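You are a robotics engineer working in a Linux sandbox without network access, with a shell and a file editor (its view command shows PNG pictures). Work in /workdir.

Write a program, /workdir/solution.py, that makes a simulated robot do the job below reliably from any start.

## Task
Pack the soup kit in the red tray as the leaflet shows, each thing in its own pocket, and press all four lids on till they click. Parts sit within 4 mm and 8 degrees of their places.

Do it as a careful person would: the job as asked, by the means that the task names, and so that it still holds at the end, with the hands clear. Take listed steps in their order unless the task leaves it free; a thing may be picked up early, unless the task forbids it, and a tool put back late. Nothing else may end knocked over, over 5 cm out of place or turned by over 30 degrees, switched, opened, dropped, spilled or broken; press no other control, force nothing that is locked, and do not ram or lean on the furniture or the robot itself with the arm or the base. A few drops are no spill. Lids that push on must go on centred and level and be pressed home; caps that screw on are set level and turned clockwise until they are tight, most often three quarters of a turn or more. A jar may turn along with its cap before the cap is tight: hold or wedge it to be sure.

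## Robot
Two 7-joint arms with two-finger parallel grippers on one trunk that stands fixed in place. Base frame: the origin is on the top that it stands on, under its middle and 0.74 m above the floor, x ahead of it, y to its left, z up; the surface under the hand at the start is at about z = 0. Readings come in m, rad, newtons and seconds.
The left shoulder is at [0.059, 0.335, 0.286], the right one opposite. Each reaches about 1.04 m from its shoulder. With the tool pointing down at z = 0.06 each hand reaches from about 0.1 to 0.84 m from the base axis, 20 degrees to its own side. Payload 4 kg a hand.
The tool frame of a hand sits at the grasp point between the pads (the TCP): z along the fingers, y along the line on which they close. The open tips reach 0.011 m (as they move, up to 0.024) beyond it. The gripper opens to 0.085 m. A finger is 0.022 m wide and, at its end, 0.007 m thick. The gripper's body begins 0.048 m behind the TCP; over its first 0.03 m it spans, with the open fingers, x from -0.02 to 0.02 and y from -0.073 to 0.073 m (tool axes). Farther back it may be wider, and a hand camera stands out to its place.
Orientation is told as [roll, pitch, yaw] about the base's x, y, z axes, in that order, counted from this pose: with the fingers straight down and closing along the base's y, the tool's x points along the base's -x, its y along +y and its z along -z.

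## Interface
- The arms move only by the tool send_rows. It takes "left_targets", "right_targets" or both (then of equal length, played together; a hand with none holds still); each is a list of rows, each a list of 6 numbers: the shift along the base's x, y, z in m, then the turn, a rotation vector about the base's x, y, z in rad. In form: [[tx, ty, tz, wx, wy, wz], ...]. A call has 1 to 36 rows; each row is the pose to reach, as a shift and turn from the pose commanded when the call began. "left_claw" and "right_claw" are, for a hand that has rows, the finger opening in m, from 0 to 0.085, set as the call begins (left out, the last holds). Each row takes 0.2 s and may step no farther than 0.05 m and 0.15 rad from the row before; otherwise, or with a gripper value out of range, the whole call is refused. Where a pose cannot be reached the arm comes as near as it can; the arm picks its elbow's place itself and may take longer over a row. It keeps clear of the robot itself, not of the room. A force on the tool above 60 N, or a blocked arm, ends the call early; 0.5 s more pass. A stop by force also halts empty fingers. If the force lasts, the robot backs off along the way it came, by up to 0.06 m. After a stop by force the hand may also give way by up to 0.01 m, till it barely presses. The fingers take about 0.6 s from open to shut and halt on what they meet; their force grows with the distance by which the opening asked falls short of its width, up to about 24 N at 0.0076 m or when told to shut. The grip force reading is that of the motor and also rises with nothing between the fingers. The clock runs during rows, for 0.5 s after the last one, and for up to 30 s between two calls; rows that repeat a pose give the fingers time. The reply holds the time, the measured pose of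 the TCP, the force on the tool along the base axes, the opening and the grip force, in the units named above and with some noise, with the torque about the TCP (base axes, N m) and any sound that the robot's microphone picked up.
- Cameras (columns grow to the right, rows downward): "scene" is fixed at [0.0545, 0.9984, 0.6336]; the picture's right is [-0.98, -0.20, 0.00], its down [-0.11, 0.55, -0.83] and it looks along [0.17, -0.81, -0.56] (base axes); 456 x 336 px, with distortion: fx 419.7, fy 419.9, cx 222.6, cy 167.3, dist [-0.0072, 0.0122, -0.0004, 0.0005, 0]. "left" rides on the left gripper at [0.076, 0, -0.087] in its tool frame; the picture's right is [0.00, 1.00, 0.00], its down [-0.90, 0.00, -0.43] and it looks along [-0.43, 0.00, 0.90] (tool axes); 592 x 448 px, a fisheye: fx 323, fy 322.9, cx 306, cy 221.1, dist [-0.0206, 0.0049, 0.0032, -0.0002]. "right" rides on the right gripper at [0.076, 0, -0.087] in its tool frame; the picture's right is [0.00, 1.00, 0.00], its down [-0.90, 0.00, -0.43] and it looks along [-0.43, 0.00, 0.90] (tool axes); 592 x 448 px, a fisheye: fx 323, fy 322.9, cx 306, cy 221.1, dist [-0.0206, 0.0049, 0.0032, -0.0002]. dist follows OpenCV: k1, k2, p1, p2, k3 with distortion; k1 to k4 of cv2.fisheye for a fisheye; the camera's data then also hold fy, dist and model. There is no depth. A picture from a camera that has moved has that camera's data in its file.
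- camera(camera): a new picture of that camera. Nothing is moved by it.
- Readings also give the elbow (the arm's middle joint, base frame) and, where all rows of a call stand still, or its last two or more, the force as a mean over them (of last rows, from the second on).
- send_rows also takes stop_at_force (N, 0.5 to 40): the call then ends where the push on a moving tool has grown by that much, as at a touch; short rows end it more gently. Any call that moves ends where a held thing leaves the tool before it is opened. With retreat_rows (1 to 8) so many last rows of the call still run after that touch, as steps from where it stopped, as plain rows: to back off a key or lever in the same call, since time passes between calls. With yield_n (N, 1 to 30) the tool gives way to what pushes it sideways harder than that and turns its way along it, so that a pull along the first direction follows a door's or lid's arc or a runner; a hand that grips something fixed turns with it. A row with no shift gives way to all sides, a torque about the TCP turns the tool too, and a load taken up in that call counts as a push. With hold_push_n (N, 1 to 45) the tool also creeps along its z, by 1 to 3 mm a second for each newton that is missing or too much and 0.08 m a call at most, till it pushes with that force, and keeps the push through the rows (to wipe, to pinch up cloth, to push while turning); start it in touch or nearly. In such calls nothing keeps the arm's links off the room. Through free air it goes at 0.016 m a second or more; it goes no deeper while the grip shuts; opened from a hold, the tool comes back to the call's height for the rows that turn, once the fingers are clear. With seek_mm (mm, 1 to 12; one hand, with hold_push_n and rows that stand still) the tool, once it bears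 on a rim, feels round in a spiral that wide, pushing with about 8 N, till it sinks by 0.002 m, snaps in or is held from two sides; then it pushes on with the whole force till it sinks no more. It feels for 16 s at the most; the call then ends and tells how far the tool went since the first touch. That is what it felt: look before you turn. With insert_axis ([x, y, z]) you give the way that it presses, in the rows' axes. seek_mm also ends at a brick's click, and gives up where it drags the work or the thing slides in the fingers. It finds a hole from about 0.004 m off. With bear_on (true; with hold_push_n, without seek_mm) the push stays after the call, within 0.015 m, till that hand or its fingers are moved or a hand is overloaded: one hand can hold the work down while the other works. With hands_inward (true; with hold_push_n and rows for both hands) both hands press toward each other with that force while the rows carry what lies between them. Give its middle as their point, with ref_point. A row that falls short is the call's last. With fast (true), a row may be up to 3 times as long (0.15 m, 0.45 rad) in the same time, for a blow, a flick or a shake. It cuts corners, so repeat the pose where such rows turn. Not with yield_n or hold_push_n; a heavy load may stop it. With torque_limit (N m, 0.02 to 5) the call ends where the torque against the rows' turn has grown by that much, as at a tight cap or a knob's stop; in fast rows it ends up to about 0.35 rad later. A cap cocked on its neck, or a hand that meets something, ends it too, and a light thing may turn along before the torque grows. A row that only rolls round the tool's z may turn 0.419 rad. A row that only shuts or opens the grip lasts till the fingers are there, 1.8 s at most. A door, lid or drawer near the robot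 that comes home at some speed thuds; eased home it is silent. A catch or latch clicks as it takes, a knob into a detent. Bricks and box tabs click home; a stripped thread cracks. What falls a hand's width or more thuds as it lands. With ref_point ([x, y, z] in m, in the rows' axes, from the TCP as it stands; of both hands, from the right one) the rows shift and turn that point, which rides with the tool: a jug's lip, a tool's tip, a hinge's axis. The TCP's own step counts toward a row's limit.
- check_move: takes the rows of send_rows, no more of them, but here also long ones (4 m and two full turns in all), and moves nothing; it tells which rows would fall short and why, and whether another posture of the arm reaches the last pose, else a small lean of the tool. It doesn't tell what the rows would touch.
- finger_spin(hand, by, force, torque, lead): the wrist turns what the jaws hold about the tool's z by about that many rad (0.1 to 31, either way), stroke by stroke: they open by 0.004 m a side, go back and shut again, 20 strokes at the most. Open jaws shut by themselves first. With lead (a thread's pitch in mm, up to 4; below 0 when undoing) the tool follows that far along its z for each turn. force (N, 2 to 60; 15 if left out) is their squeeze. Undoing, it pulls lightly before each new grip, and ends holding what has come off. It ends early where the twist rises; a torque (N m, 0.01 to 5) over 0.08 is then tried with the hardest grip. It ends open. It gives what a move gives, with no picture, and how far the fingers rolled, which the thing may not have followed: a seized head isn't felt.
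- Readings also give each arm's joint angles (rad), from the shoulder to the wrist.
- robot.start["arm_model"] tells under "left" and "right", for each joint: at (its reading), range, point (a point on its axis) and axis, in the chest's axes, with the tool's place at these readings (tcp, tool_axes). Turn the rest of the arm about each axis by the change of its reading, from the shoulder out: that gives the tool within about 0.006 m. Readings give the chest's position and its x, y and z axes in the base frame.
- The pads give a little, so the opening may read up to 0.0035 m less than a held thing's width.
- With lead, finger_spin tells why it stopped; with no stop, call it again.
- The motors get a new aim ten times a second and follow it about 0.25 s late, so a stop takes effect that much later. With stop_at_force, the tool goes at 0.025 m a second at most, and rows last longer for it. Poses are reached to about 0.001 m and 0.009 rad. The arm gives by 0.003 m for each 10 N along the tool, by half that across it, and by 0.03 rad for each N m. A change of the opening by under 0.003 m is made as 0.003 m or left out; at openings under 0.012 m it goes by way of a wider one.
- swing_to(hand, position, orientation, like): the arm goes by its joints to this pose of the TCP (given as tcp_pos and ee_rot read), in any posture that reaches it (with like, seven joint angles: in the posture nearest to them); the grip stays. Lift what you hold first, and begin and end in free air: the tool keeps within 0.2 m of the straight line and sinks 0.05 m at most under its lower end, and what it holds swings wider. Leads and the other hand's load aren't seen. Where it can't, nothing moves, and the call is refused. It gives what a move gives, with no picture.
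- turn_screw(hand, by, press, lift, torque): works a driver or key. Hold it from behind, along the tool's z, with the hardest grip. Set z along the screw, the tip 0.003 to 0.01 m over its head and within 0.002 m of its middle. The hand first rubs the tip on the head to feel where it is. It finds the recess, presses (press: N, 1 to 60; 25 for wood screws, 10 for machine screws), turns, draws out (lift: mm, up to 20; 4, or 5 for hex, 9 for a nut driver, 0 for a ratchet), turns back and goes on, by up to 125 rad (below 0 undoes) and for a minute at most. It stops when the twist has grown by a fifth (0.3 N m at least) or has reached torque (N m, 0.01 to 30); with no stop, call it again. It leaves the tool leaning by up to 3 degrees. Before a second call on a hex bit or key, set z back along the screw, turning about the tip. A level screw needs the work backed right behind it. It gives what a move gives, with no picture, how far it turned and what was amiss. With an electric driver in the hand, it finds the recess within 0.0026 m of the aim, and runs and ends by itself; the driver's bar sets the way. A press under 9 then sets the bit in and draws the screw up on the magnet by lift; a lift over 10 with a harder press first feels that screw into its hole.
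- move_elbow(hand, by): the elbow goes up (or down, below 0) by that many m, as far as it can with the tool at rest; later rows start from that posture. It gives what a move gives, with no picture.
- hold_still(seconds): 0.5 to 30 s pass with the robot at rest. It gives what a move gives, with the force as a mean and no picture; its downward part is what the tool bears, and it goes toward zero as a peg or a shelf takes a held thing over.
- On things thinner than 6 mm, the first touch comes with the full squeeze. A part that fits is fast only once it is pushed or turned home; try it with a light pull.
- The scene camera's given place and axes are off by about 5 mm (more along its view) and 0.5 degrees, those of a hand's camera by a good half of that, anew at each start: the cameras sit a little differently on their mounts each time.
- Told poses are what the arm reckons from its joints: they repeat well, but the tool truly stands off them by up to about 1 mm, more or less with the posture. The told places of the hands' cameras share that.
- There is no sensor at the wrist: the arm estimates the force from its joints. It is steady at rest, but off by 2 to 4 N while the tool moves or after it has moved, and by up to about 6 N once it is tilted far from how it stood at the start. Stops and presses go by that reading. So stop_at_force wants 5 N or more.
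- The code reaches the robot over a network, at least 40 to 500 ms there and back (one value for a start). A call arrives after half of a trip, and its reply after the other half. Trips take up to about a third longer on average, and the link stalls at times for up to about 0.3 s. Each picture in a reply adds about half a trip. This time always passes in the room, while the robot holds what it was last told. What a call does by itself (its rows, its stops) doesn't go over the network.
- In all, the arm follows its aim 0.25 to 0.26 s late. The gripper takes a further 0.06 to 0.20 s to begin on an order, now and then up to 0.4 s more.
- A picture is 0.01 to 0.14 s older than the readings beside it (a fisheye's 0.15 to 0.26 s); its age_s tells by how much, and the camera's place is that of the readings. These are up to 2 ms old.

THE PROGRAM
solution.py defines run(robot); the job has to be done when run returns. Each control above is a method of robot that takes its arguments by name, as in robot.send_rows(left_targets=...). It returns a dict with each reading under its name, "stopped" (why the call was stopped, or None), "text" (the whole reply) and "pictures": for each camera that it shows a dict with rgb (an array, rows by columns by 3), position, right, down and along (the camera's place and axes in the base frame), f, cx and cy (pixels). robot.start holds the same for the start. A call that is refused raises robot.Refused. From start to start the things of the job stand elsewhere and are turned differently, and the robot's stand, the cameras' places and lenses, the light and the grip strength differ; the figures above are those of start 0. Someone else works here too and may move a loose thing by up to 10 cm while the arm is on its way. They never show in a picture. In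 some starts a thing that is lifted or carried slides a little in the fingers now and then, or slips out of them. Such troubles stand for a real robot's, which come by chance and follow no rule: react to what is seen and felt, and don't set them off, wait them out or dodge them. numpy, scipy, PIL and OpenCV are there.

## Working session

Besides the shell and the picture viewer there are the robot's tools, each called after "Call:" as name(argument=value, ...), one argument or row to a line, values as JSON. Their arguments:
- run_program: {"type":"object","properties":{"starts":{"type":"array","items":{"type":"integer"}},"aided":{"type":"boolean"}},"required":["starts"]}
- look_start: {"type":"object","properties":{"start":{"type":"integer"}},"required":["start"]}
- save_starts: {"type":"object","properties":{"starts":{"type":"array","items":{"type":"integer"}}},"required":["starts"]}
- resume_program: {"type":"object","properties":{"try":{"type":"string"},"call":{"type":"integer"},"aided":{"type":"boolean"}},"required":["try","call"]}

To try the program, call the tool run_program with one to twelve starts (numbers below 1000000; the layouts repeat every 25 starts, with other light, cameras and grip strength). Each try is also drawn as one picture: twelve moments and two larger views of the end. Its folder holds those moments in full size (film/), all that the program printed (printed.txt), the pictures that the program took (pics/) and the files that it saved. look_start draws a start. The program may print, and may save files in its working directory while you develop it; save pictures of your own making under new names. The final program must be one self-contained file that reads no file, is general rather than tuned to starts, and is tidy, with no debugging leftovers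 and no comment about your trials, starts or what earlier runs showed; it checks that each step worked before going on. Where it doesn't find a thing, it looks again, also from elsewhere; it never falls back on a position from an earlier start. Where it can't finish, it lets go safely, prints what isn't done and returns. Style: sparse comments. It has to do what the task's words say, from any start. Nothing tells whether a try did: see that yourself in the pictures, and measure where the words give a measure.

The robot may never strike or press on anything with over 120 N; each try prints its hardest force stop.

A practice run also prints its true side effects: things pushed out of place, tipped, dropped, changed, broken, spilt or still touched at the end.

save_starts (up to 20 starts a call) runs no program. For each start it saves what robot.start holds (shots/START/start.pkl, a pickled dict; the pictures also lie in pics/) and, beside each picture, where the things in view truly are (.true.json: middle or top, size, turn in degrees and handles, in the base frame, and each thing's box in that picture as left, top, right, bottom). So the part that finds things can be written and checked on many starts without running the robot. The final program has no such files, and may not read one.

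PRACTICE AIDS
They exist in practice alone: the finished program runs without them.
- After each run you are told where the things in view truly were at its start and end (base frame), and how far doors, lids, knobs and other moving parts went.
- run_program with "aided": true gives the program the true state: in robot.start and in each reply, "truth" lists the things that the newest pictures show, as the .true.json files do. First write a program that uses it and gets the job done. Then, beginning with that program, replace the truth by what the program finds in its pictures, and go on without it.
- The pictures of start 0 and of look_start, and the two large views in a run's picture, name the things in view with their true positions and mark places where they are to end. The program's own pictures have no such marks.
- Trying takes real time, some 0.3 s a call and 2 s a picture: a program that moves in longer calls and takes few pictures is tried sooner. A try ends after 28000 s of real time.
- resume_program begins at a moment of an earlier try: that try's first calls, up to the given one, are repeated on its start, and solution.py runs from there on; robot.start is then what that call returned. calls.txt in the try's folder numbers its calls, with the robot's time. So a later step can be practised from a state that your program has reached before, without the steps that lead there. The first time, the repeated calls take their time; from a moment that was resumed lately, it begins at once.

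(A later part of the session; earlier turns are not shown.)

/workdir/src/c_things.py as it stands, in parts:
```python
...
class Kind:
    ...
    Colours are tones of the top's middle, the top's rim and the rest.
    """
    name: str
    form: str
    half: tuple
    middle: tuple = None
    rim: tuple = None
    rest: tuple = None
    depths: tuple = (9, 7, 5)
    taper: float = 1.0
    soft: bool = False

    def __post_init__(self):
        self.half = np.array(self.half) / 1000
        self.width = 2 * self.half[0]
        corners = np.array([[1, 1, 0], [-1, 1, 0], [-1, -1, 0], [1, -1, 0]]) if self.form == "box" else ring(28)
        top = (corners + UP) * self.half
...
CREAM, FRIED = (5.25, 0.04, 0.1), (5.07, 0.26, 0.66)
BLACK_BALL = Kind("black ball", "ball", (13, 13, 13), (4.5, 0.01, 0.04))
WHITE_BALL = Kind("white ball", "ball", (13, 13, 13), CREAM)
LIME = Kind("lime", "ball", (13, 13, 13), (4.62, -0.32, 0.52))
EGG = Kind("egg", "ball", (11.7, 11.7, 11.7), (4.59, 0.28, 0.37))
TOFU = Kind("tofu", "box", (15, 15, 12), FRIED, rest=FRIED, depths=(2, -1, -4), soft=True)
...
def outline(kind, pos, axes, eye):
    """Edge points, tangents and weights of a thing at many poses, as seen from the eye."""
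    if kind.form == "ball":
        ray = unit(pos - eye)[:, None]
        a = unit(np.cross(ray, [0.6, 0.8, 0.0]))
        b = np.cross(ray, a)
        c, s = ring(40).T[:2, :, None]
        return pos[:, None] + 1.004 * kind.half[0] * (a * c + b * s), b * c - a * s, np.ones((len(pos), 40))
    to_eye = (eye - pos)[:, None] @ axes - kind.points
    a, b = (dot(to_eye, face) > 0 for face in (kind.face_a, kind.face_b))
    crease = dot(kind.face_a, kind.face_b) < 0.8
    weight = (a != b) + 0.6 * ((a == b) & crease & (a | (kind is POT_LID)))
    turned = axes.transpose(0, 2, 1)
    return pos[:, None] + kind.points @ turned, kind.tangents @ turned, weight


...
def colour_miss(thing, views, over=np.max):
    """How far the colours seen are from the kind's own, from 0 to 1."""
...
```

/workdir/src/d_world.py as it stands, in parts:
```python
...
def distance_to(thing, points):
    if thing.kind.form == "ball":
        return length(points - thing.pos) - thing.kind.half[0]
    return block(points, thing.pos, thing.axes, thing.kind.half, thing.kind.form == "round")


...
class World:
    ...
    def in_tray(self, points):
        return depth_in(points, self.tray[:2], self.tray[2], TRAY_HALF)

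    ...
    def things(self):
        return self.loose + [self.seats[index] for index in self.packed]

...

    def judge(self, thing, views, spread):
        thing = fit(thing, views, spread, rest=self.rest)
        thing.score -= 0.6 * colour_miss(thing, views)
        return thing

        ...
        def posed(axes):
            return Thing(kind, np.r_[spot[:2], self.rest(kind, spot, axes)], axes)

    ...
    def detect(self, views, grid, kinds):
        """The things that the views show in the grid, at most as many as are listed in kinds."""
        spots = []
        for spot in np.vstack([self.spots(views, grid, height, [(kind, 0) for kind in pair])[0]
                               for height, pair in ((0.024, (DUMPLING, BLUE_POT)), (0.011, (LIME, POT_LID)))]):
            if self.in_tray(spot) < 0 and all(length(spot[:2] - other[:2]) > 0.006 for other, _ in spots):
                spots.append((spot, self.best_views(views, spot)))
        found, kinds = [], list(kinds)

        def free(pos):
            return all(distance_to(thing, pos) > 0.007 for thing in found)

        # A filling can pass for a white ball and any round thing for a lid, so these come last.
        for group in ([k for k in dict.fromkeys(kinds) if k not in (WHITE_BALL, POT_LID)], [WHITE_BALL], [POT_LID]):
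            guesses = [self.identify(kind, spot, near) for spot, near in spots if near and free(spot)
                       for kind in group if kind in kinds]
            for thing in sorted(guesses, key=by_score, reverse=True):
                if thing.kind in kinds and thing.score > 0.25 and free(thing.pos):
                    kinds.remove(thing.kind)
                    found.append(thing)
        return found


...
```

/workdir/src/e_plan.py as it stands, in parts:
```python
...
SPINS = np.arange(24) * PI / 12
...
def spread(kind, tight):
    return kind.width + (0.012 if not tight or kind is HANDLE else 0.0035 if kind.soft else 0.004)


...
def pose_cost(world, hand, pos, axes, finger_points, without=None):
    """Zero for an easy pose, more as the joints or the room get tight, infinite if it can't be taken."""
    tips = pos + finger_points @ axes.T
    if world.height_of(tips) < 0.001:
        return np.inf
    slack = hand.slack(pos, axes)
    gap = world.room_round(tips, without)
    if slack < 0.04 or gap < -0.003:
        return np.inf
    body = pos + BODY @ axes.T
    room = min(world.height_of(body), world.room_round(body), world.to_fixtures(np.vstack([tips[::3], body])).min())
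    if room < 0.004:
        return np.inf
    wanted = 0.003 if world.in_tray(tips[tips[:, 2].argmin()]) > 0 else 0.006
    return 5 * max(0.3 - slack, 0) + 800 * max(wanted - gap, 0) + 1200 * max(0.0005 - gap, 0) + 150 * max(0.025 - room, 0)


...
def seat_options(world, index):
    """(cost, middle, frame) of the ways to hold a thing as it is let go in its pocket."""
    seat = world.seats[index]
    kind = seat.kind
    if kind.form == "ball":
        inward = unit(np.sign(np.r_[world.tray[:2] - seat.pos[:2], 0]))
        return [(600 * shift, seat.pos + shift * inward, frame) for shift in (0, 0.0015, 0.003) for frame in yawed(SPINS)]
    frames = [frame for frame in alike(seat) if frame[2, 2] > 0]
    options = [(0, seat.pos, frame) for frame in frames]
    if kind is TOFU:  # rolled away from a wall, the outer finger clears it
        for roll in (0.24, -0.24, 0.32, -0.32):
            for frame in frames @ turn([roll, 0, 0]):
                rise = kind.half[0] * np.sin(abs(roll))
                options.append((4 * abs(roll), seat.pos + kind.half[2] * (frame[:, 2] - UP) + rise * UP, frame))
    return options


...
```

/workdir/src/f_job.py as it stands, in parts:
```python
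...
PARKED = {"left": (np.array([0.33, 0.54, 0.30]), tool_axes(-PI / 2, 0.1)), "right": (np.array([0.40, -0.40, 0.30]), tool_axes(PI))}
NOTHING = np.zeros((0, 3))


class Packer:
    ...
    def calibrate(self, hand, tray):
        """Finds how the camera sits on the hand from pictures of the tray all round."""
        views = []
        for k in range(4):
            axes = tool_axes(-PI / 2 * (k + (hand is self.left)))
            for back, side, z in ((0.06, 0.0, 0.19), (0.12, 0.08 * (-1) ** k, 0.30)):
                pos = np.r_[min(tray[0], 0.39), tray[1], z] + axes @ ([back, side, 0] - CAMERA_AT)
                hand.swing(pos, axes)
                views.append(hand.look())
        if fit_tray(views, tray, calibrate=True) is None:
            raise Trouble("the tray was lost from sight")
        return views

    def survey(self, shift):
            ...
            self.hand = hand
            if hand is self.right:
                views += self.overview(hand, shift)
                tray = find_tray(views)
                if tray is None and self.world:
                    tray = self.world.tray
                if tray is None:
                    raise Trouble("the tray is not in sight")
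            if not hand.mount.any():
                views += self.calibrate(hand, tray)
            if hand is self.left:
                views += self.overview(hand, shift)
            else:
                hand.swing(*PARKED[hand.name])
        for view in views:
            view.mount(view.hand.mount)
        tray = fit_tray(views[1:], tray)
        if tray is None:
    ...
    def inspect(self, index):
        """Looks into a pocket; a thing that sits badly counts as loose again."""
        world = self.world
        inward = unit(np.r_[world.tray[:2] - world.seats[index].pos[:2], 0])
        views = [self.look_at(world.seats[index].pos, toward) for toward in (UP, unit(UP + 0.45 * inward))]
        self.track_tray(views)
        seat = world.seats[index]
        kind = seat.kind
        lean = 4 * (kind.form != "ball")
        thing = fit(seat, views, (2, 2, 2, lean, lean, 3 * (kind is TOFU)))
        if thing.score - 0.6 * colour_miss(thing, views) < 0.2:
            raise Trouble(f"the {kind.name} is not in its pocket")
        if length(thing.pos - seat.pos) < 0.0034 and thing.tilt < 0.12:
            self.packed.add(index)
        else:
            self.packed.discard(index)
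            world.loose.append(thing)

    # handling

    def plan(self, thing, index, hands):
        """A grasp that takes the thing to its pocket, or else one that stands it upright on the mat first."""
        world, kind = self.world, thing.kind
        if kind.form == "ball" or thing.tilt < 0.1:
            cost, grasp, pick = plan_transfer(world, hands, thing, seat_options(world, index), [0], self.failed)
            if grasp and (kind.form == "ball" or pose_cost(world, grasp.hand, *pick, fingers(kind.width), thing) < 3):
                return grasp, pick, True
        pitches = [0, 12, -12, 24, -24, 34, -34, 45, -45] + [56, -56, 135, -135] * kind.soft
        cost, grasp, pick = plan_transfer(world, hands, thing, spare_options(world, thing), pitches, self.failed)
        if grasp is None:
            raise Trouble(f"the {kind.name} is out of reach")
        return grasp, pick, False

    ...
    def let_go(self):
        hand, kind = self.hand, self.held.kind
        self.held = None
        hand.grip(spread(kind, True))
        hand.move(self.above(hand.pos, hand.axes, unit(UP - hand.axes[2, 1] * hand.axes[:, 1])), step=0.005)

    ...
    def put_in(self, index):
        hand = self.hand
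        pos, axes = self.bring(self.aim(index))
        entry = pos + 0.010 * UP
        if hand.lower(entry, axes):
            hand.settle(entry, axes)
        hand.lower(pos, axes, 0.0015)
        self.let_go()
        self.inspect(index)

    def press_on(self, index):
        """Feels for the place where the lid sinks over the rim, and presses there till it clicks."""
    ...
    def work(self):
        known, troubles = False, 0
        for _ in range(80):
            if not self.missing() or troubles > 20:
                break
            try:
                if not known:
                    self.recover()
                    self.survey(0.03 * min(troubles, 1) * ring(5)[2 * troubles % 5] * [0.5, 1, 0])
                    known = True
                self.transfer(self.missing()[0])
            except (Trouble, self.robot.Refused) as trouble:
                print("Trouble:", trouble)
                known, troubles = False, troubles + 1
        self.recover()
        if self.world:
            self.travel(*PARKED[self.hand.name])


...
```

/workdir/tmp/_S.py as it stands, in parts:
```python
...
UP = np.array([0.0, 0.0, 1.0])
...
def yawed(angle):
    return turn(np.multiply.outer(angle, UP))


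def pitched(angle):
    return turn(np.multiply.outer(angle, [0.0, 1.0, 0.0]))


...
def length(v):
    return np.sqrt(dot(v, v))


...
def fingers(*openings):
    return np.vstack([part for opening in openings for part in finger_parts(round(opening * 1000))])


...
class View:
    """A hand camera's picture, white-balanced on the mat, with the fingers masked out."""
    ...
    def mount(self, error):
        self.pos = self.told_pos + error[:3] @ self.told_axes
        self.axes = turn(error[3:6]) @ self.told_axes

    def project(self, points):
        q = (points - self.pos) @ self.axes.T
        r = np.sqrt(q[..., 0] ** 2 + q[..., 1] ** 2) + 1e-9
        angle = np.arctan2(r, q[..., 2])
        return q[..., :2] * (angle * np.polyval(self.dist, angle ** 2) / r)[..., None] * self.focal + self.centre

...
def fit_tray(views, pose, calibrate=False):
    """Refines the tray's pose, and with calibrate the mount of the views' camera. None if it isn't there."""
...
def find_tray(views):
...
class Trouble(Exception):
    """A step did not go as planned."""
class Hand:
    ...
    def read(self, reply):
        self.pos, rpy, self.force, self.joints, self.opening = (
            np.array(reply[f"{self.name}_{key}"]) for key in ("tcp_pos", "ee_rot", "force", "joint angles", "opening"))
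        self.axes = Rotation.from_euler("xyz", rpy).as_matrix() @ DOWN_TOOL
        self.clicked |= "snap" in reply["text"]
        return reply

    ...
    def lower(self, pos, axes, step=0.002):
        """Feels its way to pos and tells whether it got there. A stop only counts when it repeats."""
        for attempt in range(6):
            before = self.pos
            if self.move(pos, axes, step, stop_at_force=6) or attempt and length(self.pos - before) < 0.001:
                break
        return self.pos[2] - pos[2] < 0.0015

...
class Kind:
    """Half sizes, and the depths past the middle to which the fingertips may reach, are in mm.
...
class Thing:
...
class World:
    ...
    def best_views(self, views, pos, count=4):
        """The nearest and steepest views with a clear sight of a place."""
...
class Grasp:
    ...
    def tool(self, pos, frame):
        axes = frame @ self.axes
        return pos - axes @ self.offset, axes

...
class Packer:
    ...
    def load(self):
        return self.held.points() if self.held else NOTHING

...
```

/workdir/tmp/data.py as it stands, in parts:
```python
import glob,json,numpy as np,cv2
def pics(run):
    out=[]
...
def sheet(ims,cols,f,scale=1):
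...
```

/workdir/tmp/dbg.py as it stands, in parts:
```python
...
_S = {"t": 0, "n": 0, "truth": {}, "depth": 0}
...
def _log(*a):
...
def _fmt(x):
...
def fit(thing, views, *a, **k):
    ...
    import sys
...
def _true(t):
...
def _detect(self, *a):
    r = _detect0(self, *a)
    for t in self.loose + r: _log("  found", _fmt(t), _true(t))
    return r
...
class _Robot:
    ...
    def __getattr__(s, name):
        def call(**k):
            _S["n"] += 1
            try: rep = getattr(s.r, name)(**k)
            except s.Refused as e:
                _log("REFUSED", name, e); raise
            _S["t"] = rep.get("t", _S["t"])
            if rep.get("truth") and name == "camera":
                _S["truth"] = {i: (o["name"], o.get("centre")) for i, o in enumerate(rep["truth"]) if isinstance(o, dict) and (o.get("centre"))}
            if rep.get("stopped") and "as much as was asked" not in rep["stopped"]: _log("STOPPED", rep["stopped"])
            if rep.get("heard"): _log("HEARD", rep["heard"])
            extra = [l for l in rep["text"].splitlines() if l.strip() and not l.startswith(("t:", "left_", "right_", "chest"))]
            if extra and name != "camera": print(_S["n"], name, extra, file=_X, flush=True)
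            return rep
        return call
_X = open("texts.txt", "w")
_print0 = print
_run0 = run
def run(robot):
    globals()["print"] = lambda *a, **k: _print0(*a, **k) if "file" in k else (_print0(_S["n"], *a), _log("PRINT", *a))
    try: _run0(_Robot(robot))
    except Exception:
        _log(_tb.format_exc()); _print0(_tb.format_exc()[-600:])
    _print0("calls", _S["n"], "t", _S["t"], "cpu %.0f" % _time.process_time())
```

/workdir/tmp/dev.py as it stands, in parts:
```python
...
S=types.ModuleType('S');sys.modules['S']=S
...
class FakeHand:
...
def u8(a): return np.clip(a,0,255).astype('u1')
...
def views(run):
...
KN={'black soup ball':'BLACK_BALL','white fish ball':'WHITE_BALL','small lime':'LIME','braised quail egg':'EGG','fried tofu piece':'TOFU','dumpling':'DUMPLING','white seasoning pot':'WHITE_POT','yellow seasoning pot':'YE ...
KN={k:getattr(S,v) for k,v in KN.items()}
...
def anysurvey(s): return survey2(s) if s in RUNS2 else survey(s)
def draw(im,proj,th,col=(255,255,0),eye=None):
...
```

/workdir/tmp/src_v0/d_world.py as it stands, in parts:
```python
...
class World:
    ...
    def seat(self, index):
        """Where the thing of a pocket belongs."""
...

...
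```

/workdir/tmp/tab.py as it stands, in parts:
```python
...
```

```bash
cd /workdir && cat >> tmp/dev.py <<'EOF'
import json,os,pickle
def shots(run):
    """call number -> picture file"""
    f=sorted((p for p in glob.glob(run+'/pics/*.png') if not os.path.basename(p).startswith('000')),key=lambda p:int(os.path.basename(p).split('_')[0]))
    calls=[int(l.split()[0]) for l in open(run+'/calls.txt') if l.split()[-1]=='camera']
    return dict(zip(calls[-len(f):],f))
def pic(f):
    d=json.load(open(f[:-4]+'.json'));d['rgb']=cv2.imread(f)[:,:,::-1].copy();return d
class Run:
    def __init__(s,run):
        s.run=run if '/' in str(run) else glob.glob('/workdir/runs/%03d_*'%int(run))[0]
        s.f=shots(s.run);s.H={n:FakeHand(n) for n in ('left','right')};s.meta={}
        if os.path.exists(s.run+'/views.jsonl'):
            s.meta={m['n']:m for m in map(json.loads,open(s.run+'/views.jsonl'))}
            s.f=dict(zip(s.meta,list(s.f.values())[-len(s.meta):]))
            for m in s.meta.values(): s.H[m['hand']].mount=np.array(m['mount'])
        else:
            c=list(s.f);V=[s.view(n) for n in c[:27]];t0=S.find_tray(V[:7])
            for a in (V[7:15],V[15:23]): s.tray=S.fit_tray(a,t0,True)
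    def view(s,n,opening=0.085):
        f=s.f[n];h=s.H[f.split('_')[-1][:-4]];d=pic(f)
        if n in s.meta:
            m=s.meta[n];h.pos,h.axes,h.opening,h.gain=np.array(m['pos']),np.array(m['axes']),m['opening'],np.array(m['gain']);v=S.View(d,h)
            v.truth=m.get('truth')
        else: v=h.view(d,opening)
        v.raw=d['rgb'];return v
def crop(v,pos,r=50,z=4,things=()):
    c=np.round(v.project(np.array(pos))).astype(int)
    im=np.pad(v.raw,((200,200),(200,200),(0,0)))[c[1]+200-r:c[1]+200+r,c[0]+200-r:c[0]+200+r]
    im=np.ascontiguousarray(cv2.resize(im,None,fx=z,fy=z,interpolation=cv2.INTER_CUBIC))
    for t in things: draw(im,lambda p:(v.project(p)-c+r+0.5)*z-0.5,t,eye=v.pos)
    return im
EOF
cat > tmp/a.py <<'EOF'
from dev import *
R=Run(27);ims=[]
for n,p in ((399,[311.9,332.9,23]),(405,[311.9,332.9,23]),(427,[322,257,26]),(430,[322,257,26]),(460,[323.5,215.5,26]),(463,[323.5,215.5,26]),(467,[323.5,215.5,26]),(412,None)):
    v=R.view(n,0.03)
    if p is None: p=v.tcp+v.tool@[-.006,0,.015];t=[]
    else: p=np.array(p)/1e3;t=[S.Thing(S.WHITE_BALL,p,np.eye(3))]
    ims.append(crop(v,p,50,3,t))
sheet(ims,4,'/workdir/tmp/v.png')
EOF
cd tmp && python3 a.py
```

```text
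(no output)
```

View /workdir/tmp/v.png

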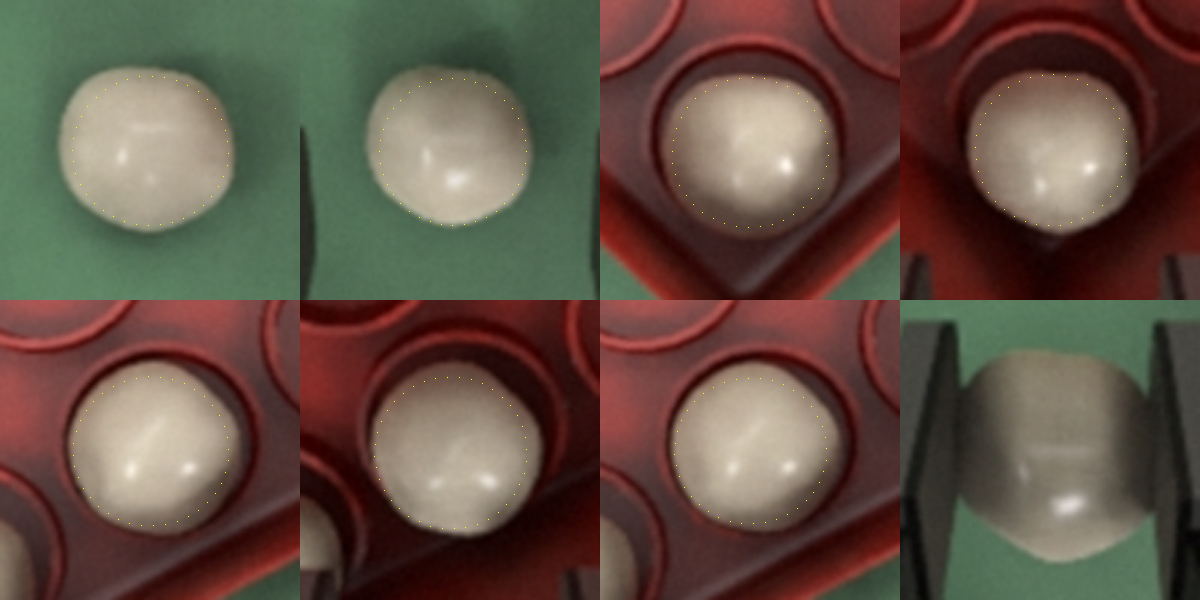

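```bash
cd /workdir/tmp && cat > a.py <<'EOF'
from dev import *
import pickle
ims=[]
for s in (27,33,38,44):
    V,H,t0,T=anysurvey(s);W=pickle.load(open('world%d.pkl'%s,'rb'))
    for t in W.loose:
        if t.kind.form!='ball': continue
        vs=W.best_views(V,t.pos,3);sc=[]
        rs=np.arange(11,15.6,.5)
        for r in rs:
            k=S.Kind('x','ball',(r,r,r));sc.append(S.fit(S.Thing(k,t.pos,np.eye(3)),vs,(1.5,1.5,0,0,0,0)).score)
        print(s,t.kind.name,rs[np.argmax(sc)],np.array(sc))
        if s in(27,33) and t.kind.name!='white ball': ims.append(crop(vs[0],t.pos,30,4,[t]))
sheet(ims,5,'v.png')
EOF
python3 a.py
```

```text
Traceback (most recent call last):
  File "/workdir/tmp/a.py", line 6, in <module>
    for t in W.loose:
             ^^^^^^^
AttributeError: 'dict' object has no attribute 'loose'
```

View /workdir/tmp/v.png

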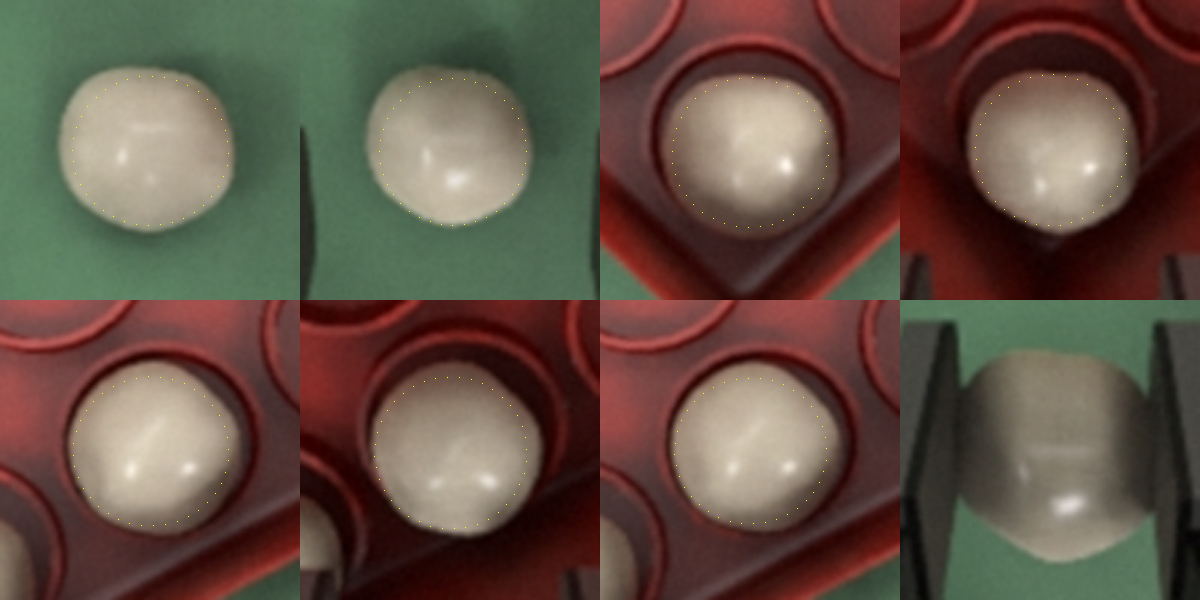

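```bash
cd /workdir/tmp && cat mkworlds.py plan.py
```

```text
from dev import *
import pickle,time
for s in map(int,sys.argv[1:]):
    V,H,t0,T=anysurvey(s)
    W=S.World(V,T[0],set())
    W.loose=W.find_handle(V,S.AREA)
    W.loose+=W.detect(V,S.AREA,[p[0] for p in S.POCKETS[:-1]])
    bad=[]
    for t in truth(s%25):
        c=[f for f in W.loose if f.kind is KN[t['name']]];f=min(c,key=lambda f:np.linalg.norm(f.pos-t['centre'])) if c else None
        if not f or np.linalg.norm(f.pos-t['centre'])>.0035 or (f.kind.form!='ball' and abs(np.degrees(f.tilt)-t['tilt'])>5): bad.append((t['name'],t['centre'],t['tilt'],f and ((f.pos-t['centre'])*1000,round(np.degrees(f.tilt)),round(f.score,2))))
    print(s,len(W.loose),(W.mat[0]-T[0][:2])*1000,W.mat[2]*1000,round(min(t.score for t in W.loose),2),bad,flush=True)
    d=dict(tray=W.tray,mat=W.mat,cloth=W.cloth,leaf=(W.leaflet.pos,W.leaflet.axes),loose=[(t.kind.name,t.pos,t.axes) for t in W.loose])
    pickle.dump(d,open(f'tmp/world{s}.pkl','wb'))
from dev import *
import pickle,time
class Rob:
    start={'text':''}
    for n,p in (('left',[.33,.54,.3]),('right',[.4,-.4,.3])):
        start.update({f'{n}_tcp_pos':p,f'{n}_ee_rot':[0,0,-np.pi/2 if n=='left' else np.pi],f'{n}_force':[0,0,0],f'{n}_joint angles':[0]*7,f'{n}_opening':.05})
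KINDS={k.name:k for k in vars(S).values() if isinstance(k,S.Kind)}
def load(s):
    d=pickle.load(open(f'tmp/world{s}.pkl','rb'));P=S.Packer(Rob);W=S.World.__new__(S.World)
    W.mat,W.cloth,W.packed=d['mat'],d['cloth'],P.packed;W.set_tray(d['tray']);W.leaflet=S.Thing(S.LEAFLET,*d['leaf'])
    W.loose=[S.Thing(KINDS[n],p,a) for n,p,a in d['loose']];P.world=W;return P,W
deg=lambda a:int(round(np.degrees(a)))
if __name__=='__main__':
  verbose=sys.argv[1]=='v'
  for s in map(int,sys.argv[2:]):
    P,W=load(s);print('start',s)
    for i in range(19):
        kind=S.POCKETS[i][0];th=min(W.of(kind),key=lambda t:S.length(t.pos[:2]-W.tray[:2]))
        for k in range(3):
            t0=time.time()
            try: g,pick,direct=P.plan(th,i,[P.hand,P.left if P.hand is P.right else P.right])
            except S.Trouble as e: print('  FAIL',i,e,th.pos,deg(th.tilt));W.loose.remove(th);break
            P.hand=h=g.hand
            pc=S.pose_cost(W,h,*pick,S.fingers(S.spread(kind,False)),th)
            lp=S.plan_look(W,h,th.pos,S.UP,pick[1],S.NOTHING);cam=lp[0]+lp[1]@S.CAMERA_AT
            W.loose.remove(th)
            c,put=S.plan_put(W,g,S.seat_options(W,i) if direct else S.spare_options(W,th),pick[1])
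            mid=put[0]+put[1]@g.offset
            gap=W.room_round(put[0]+S.fingers(S.squeeze(kind)[1],S.spread(kind,True))@put[1].T)
            h.pos,h.axes=pick[0]+S.UP*.05,pick[1];r=S.plan_route(W,h,put[0]+S.UP*.04,put[1],g.points());h.pos,h.axes=put[0]+S.UP*.04,put[1]
            if verbose or pc>1.5 or time.time()-t0>8 or not direct or S.slant(pick[1])>.1: print('  %2d %-10s'%(i,kind.name),(th.pos[:2]*1000).round(),'tilt',deg(th.tilt),h.name[0],'slant',deg(S.slant(pick[1])),'pc %.1f'%pc,'look',deg(np.arccos(S.unit(cam-th.pos)[2])),deg(S.angle_between(lp[1],pick[1])),'off',(g.offset*1000).round()[::2],'|','put' if direct else 'STAGE',((mid-(W.seats[i].pos if direct else 0))*1000).round(1),'yaw',deg(S.heading(put[1]@S.DOWN_TOOL)),'slant',deg(S.slant(put[1])),'c %.1f gap %.1f'%(c,gap*1000),'legs',len(r),'t %.1f'%(time.time()-t0))
            if direct: break
            th=S.Thing(kind,mid-S.UP*.001,put[1]@g.axes.T);W.loose.append(th)
        P.packed.add(i)
```

```bash
cd /workdir/tmp && sed -i "s#f'tmp/world#f'/workdir/tmp/world#" mkworlds.py plan.py && cat > a.py <<'EOF'
from dev import *
from plan import load
ims=[]
for s in (27,33,38,44):
    V,H,t0,T=anysurvey(s);P,W=load(s)
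    for t in W.loose:
        if t.kind.form!='ball': continue
        vs=W.best_views(V,t.pos,3);sc=[]
        rs=np.arange(11,15.6,.5)
        for r in rs:
            k=S.Kind('x','ball',(r,r,r));sc.append(S.fit(S.Thing(k,t.pos,np.eye(3)),vs,(1.5,1.5,0,0,0,0)).score)
        print(s,t.kind.name,rs[np.argmax(sc)],round(max(sc),2),end='; ')
        if s in(27,33) and t.kind.name!='white ball': ims.append(crop(vs[0],t.pos,30,4,[t])) if hasattr(vs[0],'raw') else (setattr(vs[0],'raw',u8(vs[0].rgb)),ims.append(crop(vs[0],t.pos,30,4,[t])))
    print()
sheet(ims,5,'v.png')
EOF
python3 a.py
```

```text
27 egg 11.5 0.85; 27 lime 13.0 0.79; 27 black ball 14.0 0.72; 27 black ball 14.0 0.75; 27 black ball 14.0 0.75; 27 white ball 14.5 0.77; 27 white ball 14.0 0.59; 27 white ball 14.5 0.53; 
33 egg 11.5 0.87; 33 lime 13.5 0.81; 33 black ball 14.0 0.74; 33 black ball 14.0 0.69; 33 black ball 14.0 0.7; 33 white ball 14.5 0.78; 33 white ball 14.0 0.59; 33 white ball 14.0 0.57; 
38 egg 11.5 0.87; 38 lime 12.5 0.82; 38 black ball 14.0 0.78; 38 black ball 14.0 0.73; 38 black ball 14.0 0.68; 38 white ball 14.5 0.77; 38 white ball 14.5 0.78; 38 white ball 14.5 0.77; 
44 egg 11.0 0.84; 44 lime 13.0 0.81; 44 black ball 14.0 0.75; 44 black ball 14.0 0.7; 44 black ball 14.0 0.71; 44 white ball 14.5 0.78; 44 white ball 14.0 0.61; 44 white ball 14.0 0.58; 
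```

View /workdir/tmp/v.png

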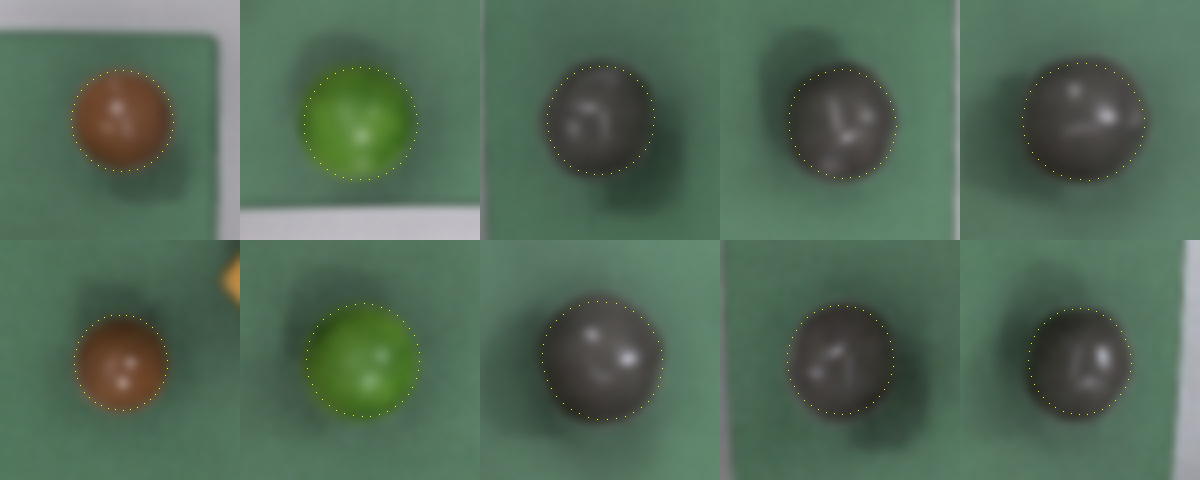

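```bash
cd /workdir/tmp && python3 - <<'EOF'
from dev import *
for s in range(25):
    for t in truth(s):
        if KN[t['name']].form=='ball' and t['tilt']: print(s,t['name'],t['centre'],t['size'],t['tilt'],t['foot_top_z'])
import collections
print(collections.Counter((t['name'],tuple(t['foot_top_z']),t['centre'][2]) for s in range(25) for t in truth(s) if KN[t['name']].form=='ball' and not t['tilt']))
EOF
ls /workdir/runs/027_start1/pics | grep true | head -3; ls /workdir/runs/027_start1/film
```

```text
00_0s.png
01_73s.png
02_149s.png
03_273s.png
04_453s.png
05_692s.png
06_1118s.png
07_1387s.png
08_1723s.png
09_2141s.png
10_2639s.png
11_3120s.pngTraceback (most recent call last):
  File "<stdin>", line 3, in <module>
  File "/workdir/tmp/tab.py", line 5, in things
    for t in json.load(open(f'shots/{s}/pics/000_{c}.true.json'))['things']:
                       ~~~~^^^^^^^^^^^^^^^^^^^^^^^^^^^^^^^^^^^^^
FileNotFoundError: [Errno 2] No such file or directory: 'shots/0/pics/000_scene.true.json'
```

```bash
cd /workdir/tmp && sed -i "s#f'shots/#f'/workdir/shots/#" tab.py && python3 - <<'EOF'
from dev import *
for s in range(25):
    for t in truth(s):
        if KN[t['name']].form=='ball' and t['tilt']: print(s,t['name'],t['centre'],t['size'],t['tilt'],t['foot_top_z'])
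import collections
print(collections.Counter((t['name'][:7],tuple(t['foot_top_z']),t['centre'][2]) for s in range(25) for t in truth(s) if KN[t['name']].form=='ball' and not t['tilt']))
EOF
```

```text
0 small lime [0.322, 0.546, 0.013] [0.028, 0.028, 0.026] 108 [-0.007, 0.033]
1 small lime [0.328, 0.566, 0.013] [0.028, 0.028, 0.026] 143 [-0.008, 0.033]
1 braised quail egg [0.55, 0.453, 0.011] [0.024, 0.024, 0.023] 142 [-0.007, 0.03]
3 small lime [0.316, 0.556, 0.013] [0.028, 0.028, 0.026] 108 [-0.007, 0.033]
4 small lime [0.369, 0.534, 0.013] [0.028, 0.028, 0.026] 44 [-0.008, 0.034]
6 braised quail egg [0.561, 0.527, 0.012] [0.024, 0.024, 0.023] 45 [-0.007, 0.03]
7 braised quail egg [0.474, 0.583, 0.012] [0.024, 0.024, 0.023] 45 [-0.007, 0.03]
9 small lime [0.348, 0.592, 0.013] [0.028, 0.028, 0.026] 76 [-0.006, 0.033]
9 braised quail egg [0.574, 0.419, 0.012] [0.024, 0.024, 0.023] 45 [-0.007, 0.03]
10 braised quail egg [0.561, 0.509, 0.011] [0.024, 0.024, 0.023] 142 [-0.007, 0.03]
14 braised quail egg [0.543, 0.519, 0.011] [0.024, 0.024, 0.023] 107 [-0.006, 0.028]
15 braised quail egg [0.436, 0.501, 0.011] [0.024, 0.024, 0.023] 107 [-0.006, 0.028]
18 black soup ball [0.174, 0.201, 0.013] [0.028, 0.028, 0.026] 52 [-0.011, 0.036]
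21 small lime [0.313, 0.553, 0.013] [0.028, 0.028, 0.026] 108 [-0.01, 0.035]
22 braised quail egg [0.529, 0.313, 0.011] [0.024, 0.024, 0.023] 76 [-0.006, 0.028]
23 braised quail egg [0.483, 0.571, 0.011] [0.024, 0.024, 0.023] 107 [-0.006, 0.028]
Counter({('white f', (0.01, 0.036), 0.023): 51, ('black s', (0.01, 0.036), 0.023): 45, ('black s', (0.0, 0.026), 0.013): 29, ('white f', (0.0, 0.026), 0.013): 24, ('braised', (0.01, 0.033), 0.022): 16, ('small l', (0.01, 0.036), 0.023): 10, ('small l', (0.0, 0.026), 0.013): 9})
```

```bash
cd /workdir && grep "out of reach" runs/027_start1/texts.txt | cut -c1-260 | awk '$1<700' ; sed -n '222,233p;308,314p' runs/027_start1/calls.txt
```

```text
86 move_elbow ['left hand out of reach, approached as far as the arm can: row 1']
89 move_elbow ['right hand out of reach, approached as far as the arm can: row 1']
106 move_elbow ['right hand out of reach, approached as far as the arm can: row 1']
134 move_elbow ['right hand out of reach, approached as far as the arm can: row 1']
139 move_elbow ['right hand out of reach, approached as far as the arm can: row 1']
170 move_elbow ['right hand out of reach, approached as far as the arm can: row 1']
176 move_elbow ['right hand out of reach, approached as far as the arm can: row 1']
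186 move_elbow ['right hand out of reach, approached as far as the arm can: row 1']
226 move_elbow ['left hand out of reach, approached as far as the arm can: row 1']
232 move_elbow ['left hand out of reach, approached as far as the arm can: row 1']
274 move_elbow ['left hand out of reach, approached as far as the arm can: row 1']
306 move_elbow ['left hand out of reach, approached as far as the arm can: row 1']
312 move_elbow ['left hand out of reach, approached as far as the arm can: row 1']
366 move_elbow ['left hand out of reach, approached as far as the arm can: row 1']
395 move_elbow ['left hand out of reach, approached as far as the arm can: row 1']
433 move_elbow ['right hand out of reach, approached as far as the arm can: row 1']
507 move_elbow ['left hand out of reach, approached as far as the arm can: row 1']
576 move_elbow ['left hand out of reach, approached as far as the arm can: row 1']
592 move_elbow ['left hand out of reach, approached as far as the arm can: row 1']
609 move_elbow ['left hand out of reach, approached as far as the arm can: row 1']
613 move_elbow ['left hand out of reach, approached as far as the arm can: row 1']
659 move_elbow ['left hand out of reach, approached as far as the arm can: row 1']
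698 move_elbow ['left hand out of reach, approached as far as the arm can: row 1']
222 421.1 s camera
223 453.1 s send_rows
224 459.2 s send_rows
225 462.0 s send_rows
226 463.3 s move_elbow
227 465.3 s send_rows
228 466.1 s send_rows
229 466.2 s camera
230 471.9 s send_rows
231 477.8 s send_rows
232 479.0 s move_elbow
233 480.0 s send_rows
308 624.4 s camera
309 628.4 s send_rows
310 634.2 s send_rows
311 637.8 s send_rows
312 640.0 s move_elbow
313 642.2 s send_rows
314 643.2 s send_rows
```

```bash
cd /workdir && python3 - <<'EOF'
import re
def sub(f,a,b,n=1):
    s=open(f).read(); assert s.count(a)>=1,(f,a); open(f,'w').write(s.replace(a,b) if n==0 else s.replace(a,b,n))
c='src/c_things.py'
sub(c,'depths: tuple = (9, 7, 5)','depths: tuple = (8, 6, 3.5)')
sub(c,'"black ball", "ball", (13, 13, 13)','"black ball", "ball", (14, 14, 13)')
sub(c,'"white ball", "ball", (13, 13, 13)','"white ball", "ball", (14.2, 14.2, 13)')
sub(c,'"lime", "ball", (13, 13, 13)','"lime", "ball", (13.3, 13.3, 13)')
sub(c,'(11.7, 11.7, 11.7)','(11.6, 11.6, 11.5)')
sub(c,'1.004 * kind.half[0]','kind.half[0]')
e='src/e_plan.py'
sub(e,'''    if kind.form == "ball":
        return np.vstack([yawed(SPINS) @ pitched(lean) for lean in np.radians([0, 15, -15, 30, -30, 45, -45])])
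    if kind.form == "round":''','''    if kind.form != "box":''')
sub(e,'0.0035 if kind.soft else 0.004)','0.004 if kind.form == "round" and not kind.soft else 0.003)')
sub(e,'5 * max(0.3 - slack, 0)','6 * max(0.2 - slack, 0)')
sub(e,'for shift in (0, 0.0015, 0.003)','for shift in (0, 0.001, 0.002)')
d='src/d_world.py'
sub(d,'''        if kind.form == "ball":
            return best
''','''        if self.in_tray(spot) > 0:
            lean = 10 * (kind.form != "ball")
            raised = [replace(posed(axes), pos=best.pos + 0.007 * UP) for axes in starts]
            best = max([best] + [self.judge(thing, views, (3, 3, 5, lean, lean, spin), False, 0.03) for thing in raised], key=by_score)
        if kind.form == "ball":
            return best
''')
sub(d,'''    def judge(self, thing, views, spread):
        thing = fit(thing, views, spread, rest=self.rest)
        thing.score -= 0.6 * colour_miss(thing, views)
''','''    def judge(self, thing, views, spread, resting=True, doubt=0.0):
        thing = fit(thing, views, spread, rest=resting and self.rest)
        thing.score -= 0.6 * colour_miss(thing, views) + doubt
''')
sub(d,'''            if self.in_tray(spot) < 0 and all(''','''            if all(''')
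sub(d,'''            return all(distance_to(thing, pos) > 0.007 for thing in found)''','''            return all(distance_to(thing, pos) > 0.007 for thing in found + self.things())''')
f='src/f_job.py'
sub(f,'''        if kind.form == "ball" or thing.tilt < 0.1:
''','''        if thing.tilt < 0.1:
''')
sub(f,'''            if grasp and (kind.form == "ball" or pose_cost(world, grasp.hand, *pick, fingers(kind.width), thing) < 3):''','''            if grasp and pose_cost(world, grasp.hand, *pick, fingers(kind.width), thing) < 3:''')
sub(f,'''        kind = seat.kind
        lean = 4 * (kind.form != "ball")
        thing = fit(seat, views, (2, 2, 2, lean, lean, 3 * (kind is TOFU)))
        if thing.score - 0.6 * colour_miss(thing, views) < 0.2:
            raise Trouble(f"the {kind.name} is not in its pocket")
        if length(thing.pos - seat.pos) < 0.0034 and thing.tilt < 0.12:
            self.packed.add(index)
        else:
            self.packed.discard(index)
            world.loose.append(thing)
''','''        kind = seat.kind
        lean, spin = 5 * (kind.form != "ball"), 3 * (kind is TOFU)
        flat = fit(seat, views, (2, 2, 0, 0, 0, spin))
        free = fit(flat, views, (1.5, 1.5, 3, lean, lean, spin))
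        self.packed.discard(index)
        if free.score - 0.6 * colour_miss(free, views) < 0.3:
            raise Trouble(f"the {kind.name} is not in its pocket")
        if free.score > flat.score + 0.08:
            world.loose.append(free)
        elif length(flat.pos - seat.pos) > 0.0033:
            world.loose.append(flat)
        else:
            self.packed.add(index)
''')
sub(f,'''        hand.lower(pos, axes, 0.0015)
        self.let_go()
''','''        hand.lower(pos, axes, 0.0015)
        if hand.pos[2] - pos[2] > 0.005:
            raise Trouble(f"the {self.held.kind.name} does not go into its pocket")
        self.let_go()
''')
sub(f,'''        if fit_tray(views, tray, calibrate=True) is None:''','''        if not hand.mount.any() and fit_tray(views, tray, calibrate=True) is None:''')
sub(f,'''            if not hand.mount.any():
                views += self.calibrate''','''            if hand is self.right or not hand.mount.any():
                views += self.calibrate''')
sub(f,'troubles > 20','troubles > LIMIT')
sub(f,'NOTHING = np.zeros((0, 3))','NOTHING = np.zeros((0, 3))\nLIMIT = 5')
g='tmp/dbg.py'
sub(g,'''_X = open("texts.txt", "w")''','''_X = open("texts.txt", "w")
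import json as _json
_V = open("views.jsonl", "w")
_look0 = Hand.look
def _look(h):
    v = _look0(h)
    print(_json.dumps(dict(n=_S["n"], hand=h.name, pos=h.pos.tolist(), axes=h.axes.tolist(), opening=float(h.opening), gain=h.gain.tolist(), mount=h.mount.tolist(), truth=_S.get("all"),
          held=_P[0].held and [_P[0].held.kind.name, _P[0].held.offset.tolist(), _P[0].held.axes.tolist()])), file=_V, flush=True)
    g = _P[0].held
    if g and _S["truth"]:
        c = h.pos + h.axes @ g.offset
        d, n, p = min((length(np.array(p) - c), n, p) for n, p in _S["truth"].values())
        if d < 0.02: _log("held", n, "true offset in tool", (np.array(p) - c) @ h.axes * 1000, "open %.1f" % (h.opening * 1000))
    return v
Hand.look = _look
_P = []
_init0 = Packer.__init__
def _init(s, r): _init0(s, r); _P.append(s)
Packer.__init__ = _init''')
sub(g,'''                _S["truth"] = {''','''                _S["all"] = [{k: o.get(k) for k in ("name", "centre", "yaw", "tilt")} for o in rep["truth"]]
                _S["truth"] = {''')
sub(g,'''if l.strip() and not l.startswith(("t:", "left_", "right_", "chest"))]''','''if l.strip() and not l.startswith(("t:", "left_", "right_", "chest")) and "joints allow" not in l]''')
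sub(g,'''and name != "camera": print''','''and name not in ("camera", "move_elbow"): print''')
sub(g,'''    for t in self.loose + r: _log("  found", _fmt(t), _true(t))''','''    _log("  found", len(self.loose + r), "of", len(a[2]) + 1, " ".join("%s(%d,%d,%d)%s%.2f" % ("".join(w[:2] for w in t.kind.name.split()), *t.pos * 1000, "t%d " % np.degrees(t.tilt) if t.tilt > .05 else "", t.score) for t in self.loose + r))
    import pickle
    pickle.dump(dict(tray=self.tray, mat=self.mat, cloth=self.cloth, packed=self.packed, leaf=(self.leaflet.pos, self.leaflet.axes), loose=[(t.kind.name, t.pos, t.axes) for t in self.loose + r]), open("world%d.pkl" % _S["n"], "wb"))''')
EOF
cd tmp && time python3 plan.py v 2 | cut -c1-200
```

```text
start 2
   0 white pot  [231. 170.] tilt 0 r slant 0 pc 0.8 look 0 0 off [ 0. 20.] | put [0. 0. 1.] yaw 135 slant 0 c 1.0 gap 2.9 legs 3 t 0.9
   1 yellow pot [177.  98.] tilt 19 r slant 5 pc 0.0 look 0 5 off [ 0. 20.] | STAGE [240. 120.  24.] yaw 180 slant 24 c 0.6 gap 16.2 legs 3 t 0.4
   1 yellow pot [240. 120.] tilt 0 r slant 0 pc 0.8 look 0 0 off [ 0. 20.] | put [0. 0. 1.] yaw 150 slant 0 c 0.9 gap 5.0 legs 3 t 0.7
   2 blue pot   [136. 450.] tilt 0 r slant 24 pc 0.9 look 6 180 off [ 0. 20.] | STAGE [240. 230.  24.] yaw 165 slant 24 c 0.7 gap 8.2 legs 3 t 2.7
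   2 blue pot   [240. 230.] tilt 0 r slant 0 pc 0.8 look 0 0 off [ 0. 20.] | put [0. 0. 1.] yaw 150 slant 0 c 0.8 gap 5.0 legs 3 t 0.4
   3 pot lid    [278. -55.] tilt 0 r slant 0 pc 0.1 look 0 0 off [ 3. 19.] | put [0. 0. 0.] yaw -135 slant 0 c 1.5 gap 2.5 legs 3 t 0.6
   4 pot lid    [ 189. -102.] tilt 19 r slant 13 pc 0.2 look 0 76 off [ 0. 19.] | STAGE [290.   10.   16.2] yaw -135 slant 12 c 0.6 gap 9.8 legs 3 t 0.4
   4 pot lid    [290.  10.] tilt 0 r slant 0 pc 0.0 look 0 0 off [ 0. 19.] | put [0. 0. 0.] yaw -135 slant 0 c 1.4 gap 2.1 legs 3 t 0.4
   5 pot lid    [ 103. -227.] tilt 0 l slant 0 pc 2.7 look 0 120 off [-3. 19.] | put [0. 0. 0.] yaw -45 slant 0 c 1.4 gap 2.5 legs 4 t 1.1
   6 white ball [312. 407.] tilt 0 l slant 12 pc 0.0 look 0 12 off [ 0. 16.] | STAGE [340. 420.  24.] yaw -45 slant 12 c 0.1 gap 21.2 legs 3 t 0.9
   6 white ball [340. 420.] tilt 0 l slant 0 pc 1.5 look 0 0 off [ 6. 16.] | put [0.  0.  4.2] yaw -45 slant 0 c 3.7 gap 1.1 legs 3 t 2.5
   7 white ball [140. 250.] tilt 0 r slant 0 pc 2.3 look 0 45 off [-3. 16.] | put [0.  0.  4.2] yaw 150 slant 0 c 1.5 gap 3.8 legs 3 t 1.2
   8 white ball [138. 367.] tilt 0 r slant 24 pc 1.8 look 10 141 off [ 0. 16.] | STAGE [240. 230.  24.] yaw 180 slant 24 c 0.8 gap 17.0 legs 3 t 4.2
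   8 white ball [240. 230.] tilt 0 r slant 0 pc 0.8 look 0 0 off [-3. 16.] | put [0.  0.  4.2] yaw 150 slant 0 c 1.5 gap 3.8 legs 3 t 1.1
   9 black ball [240. 297.] tilt 0 r slant 0 pc 0.8 look 0 30 off [-3. 16.] | put [0.  0.  4.2] yaw 120 slant 0 c 1.5 gap 3.8 legs 3 t 1.1
  10 black ball [229. 406.] tilt 0 r slant 12 pc 0.0 look 0 120 off [ 0. 16.] | STAGE [240. 310.  24.] yaw 120 slant 12 c 0.6 gap 18.2 legs 3 t 1.0
  10 black ball [240. 310.] tilt 0 r slant 0 pc 0.8 look 0 0 off [ 0. 16.] | put [0.  0.  4.2] yaw 135 slant 0 c 1.5 gap 5.7 legs 3 t 1.1
  11 black ball [229. 482.] tilt 0 l slant 12 pc 0.1 look 0 135 off [ 0. 16.] | STAGE [340. 420.  24.] yaw -150 slant 12 c 0.1 gap 19.5 legs 3 t 1.1
  11 black ball [340. 420.] tilt 0 l slant 0 pc 1.5 look 0 60 off [ 0. 16.] | put [0.  0.  4.2] yaw -135 slant 0 c 1.5 gap 5.7 legs 3 t 1.1
  12 tofu       [419. 342.] tilt 0 l slant 0 pc 0.8 look 0 0 off [ 0. 28.] | put [3.8 0.  5.1] yaw -90 slant 18 c 2.7 gap 3.0 legs 3 t 0.4
  13 tofu       [420. 459.] tilt 0 l slant 0 pc 0.8 look 0 0 off [ 0. 28.] | put [3.8 0.  5.1] yaw -90 slant 18 c 2.4 gap 3.0 legs 3 t 0.5
  14 dumpling   [357. 357.] tilt 0 l slant 0 pc 1.4 look 0 0 off [-3. 19.] | put [0. 0. 1.] yaw -120 slant 0 c 1.4 gap 2.3 legs 3 t 0.9
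  15 dumpling   [485. 428.] tilt 0 l slant 0 pc 0.8 look 0 0 off [ 0. 19.] | put [0. 0. 1.] yaw -135 slant 0 c 0.8 gap 3.6 legs 3 t 0.3
  16 egg        [486. 499.] tilt 0 l slant 0 pc 0.8 look 0 0 off [ 6. 16.] | put [-1.4  1.4  5.7] yaw 135 slant 0 c 7.8 gap -0.7 legs 3 t 2.6
  17 lime       [367. 499.] tilt 0 l slant 0 pc 0.8 look 0 0 off [ 0. 16.] | put [-0.7  0.7  4.2] yaw 120 slant 0 c 7.9 gap -1.4 legs 3 t 3.1
  18 tray lid   [419. -83.] tilt 0 l slant 0 pc 0.8 look 0 0 off [ 0. 18.] | put [0. 0. 0.] yaw -180 slant 0 c 0.8 gap 17.9 legs 3 t 0.1
real	0m31.155s
user	0m31.227s
sys	0m0.108s
```

```bash
cd /workdir/tmp && time python3 mkworlds.py 27 33 2>&1 | cut -c1-400
```

```text
27 19 [-32.22 -12.49] [158.  358.5] 0.55 []
33 19 [-29.99 -10.34] [158.  358.5] 0.49 [('pot lid', [0.184, -0.1, 0.012], 20, (array([-83.33,  28.66,  -7.5 ]), 0, np.float64(0.63)))]
real	1m28.779s
user	1m33.016s
sys	0m1.441s
```

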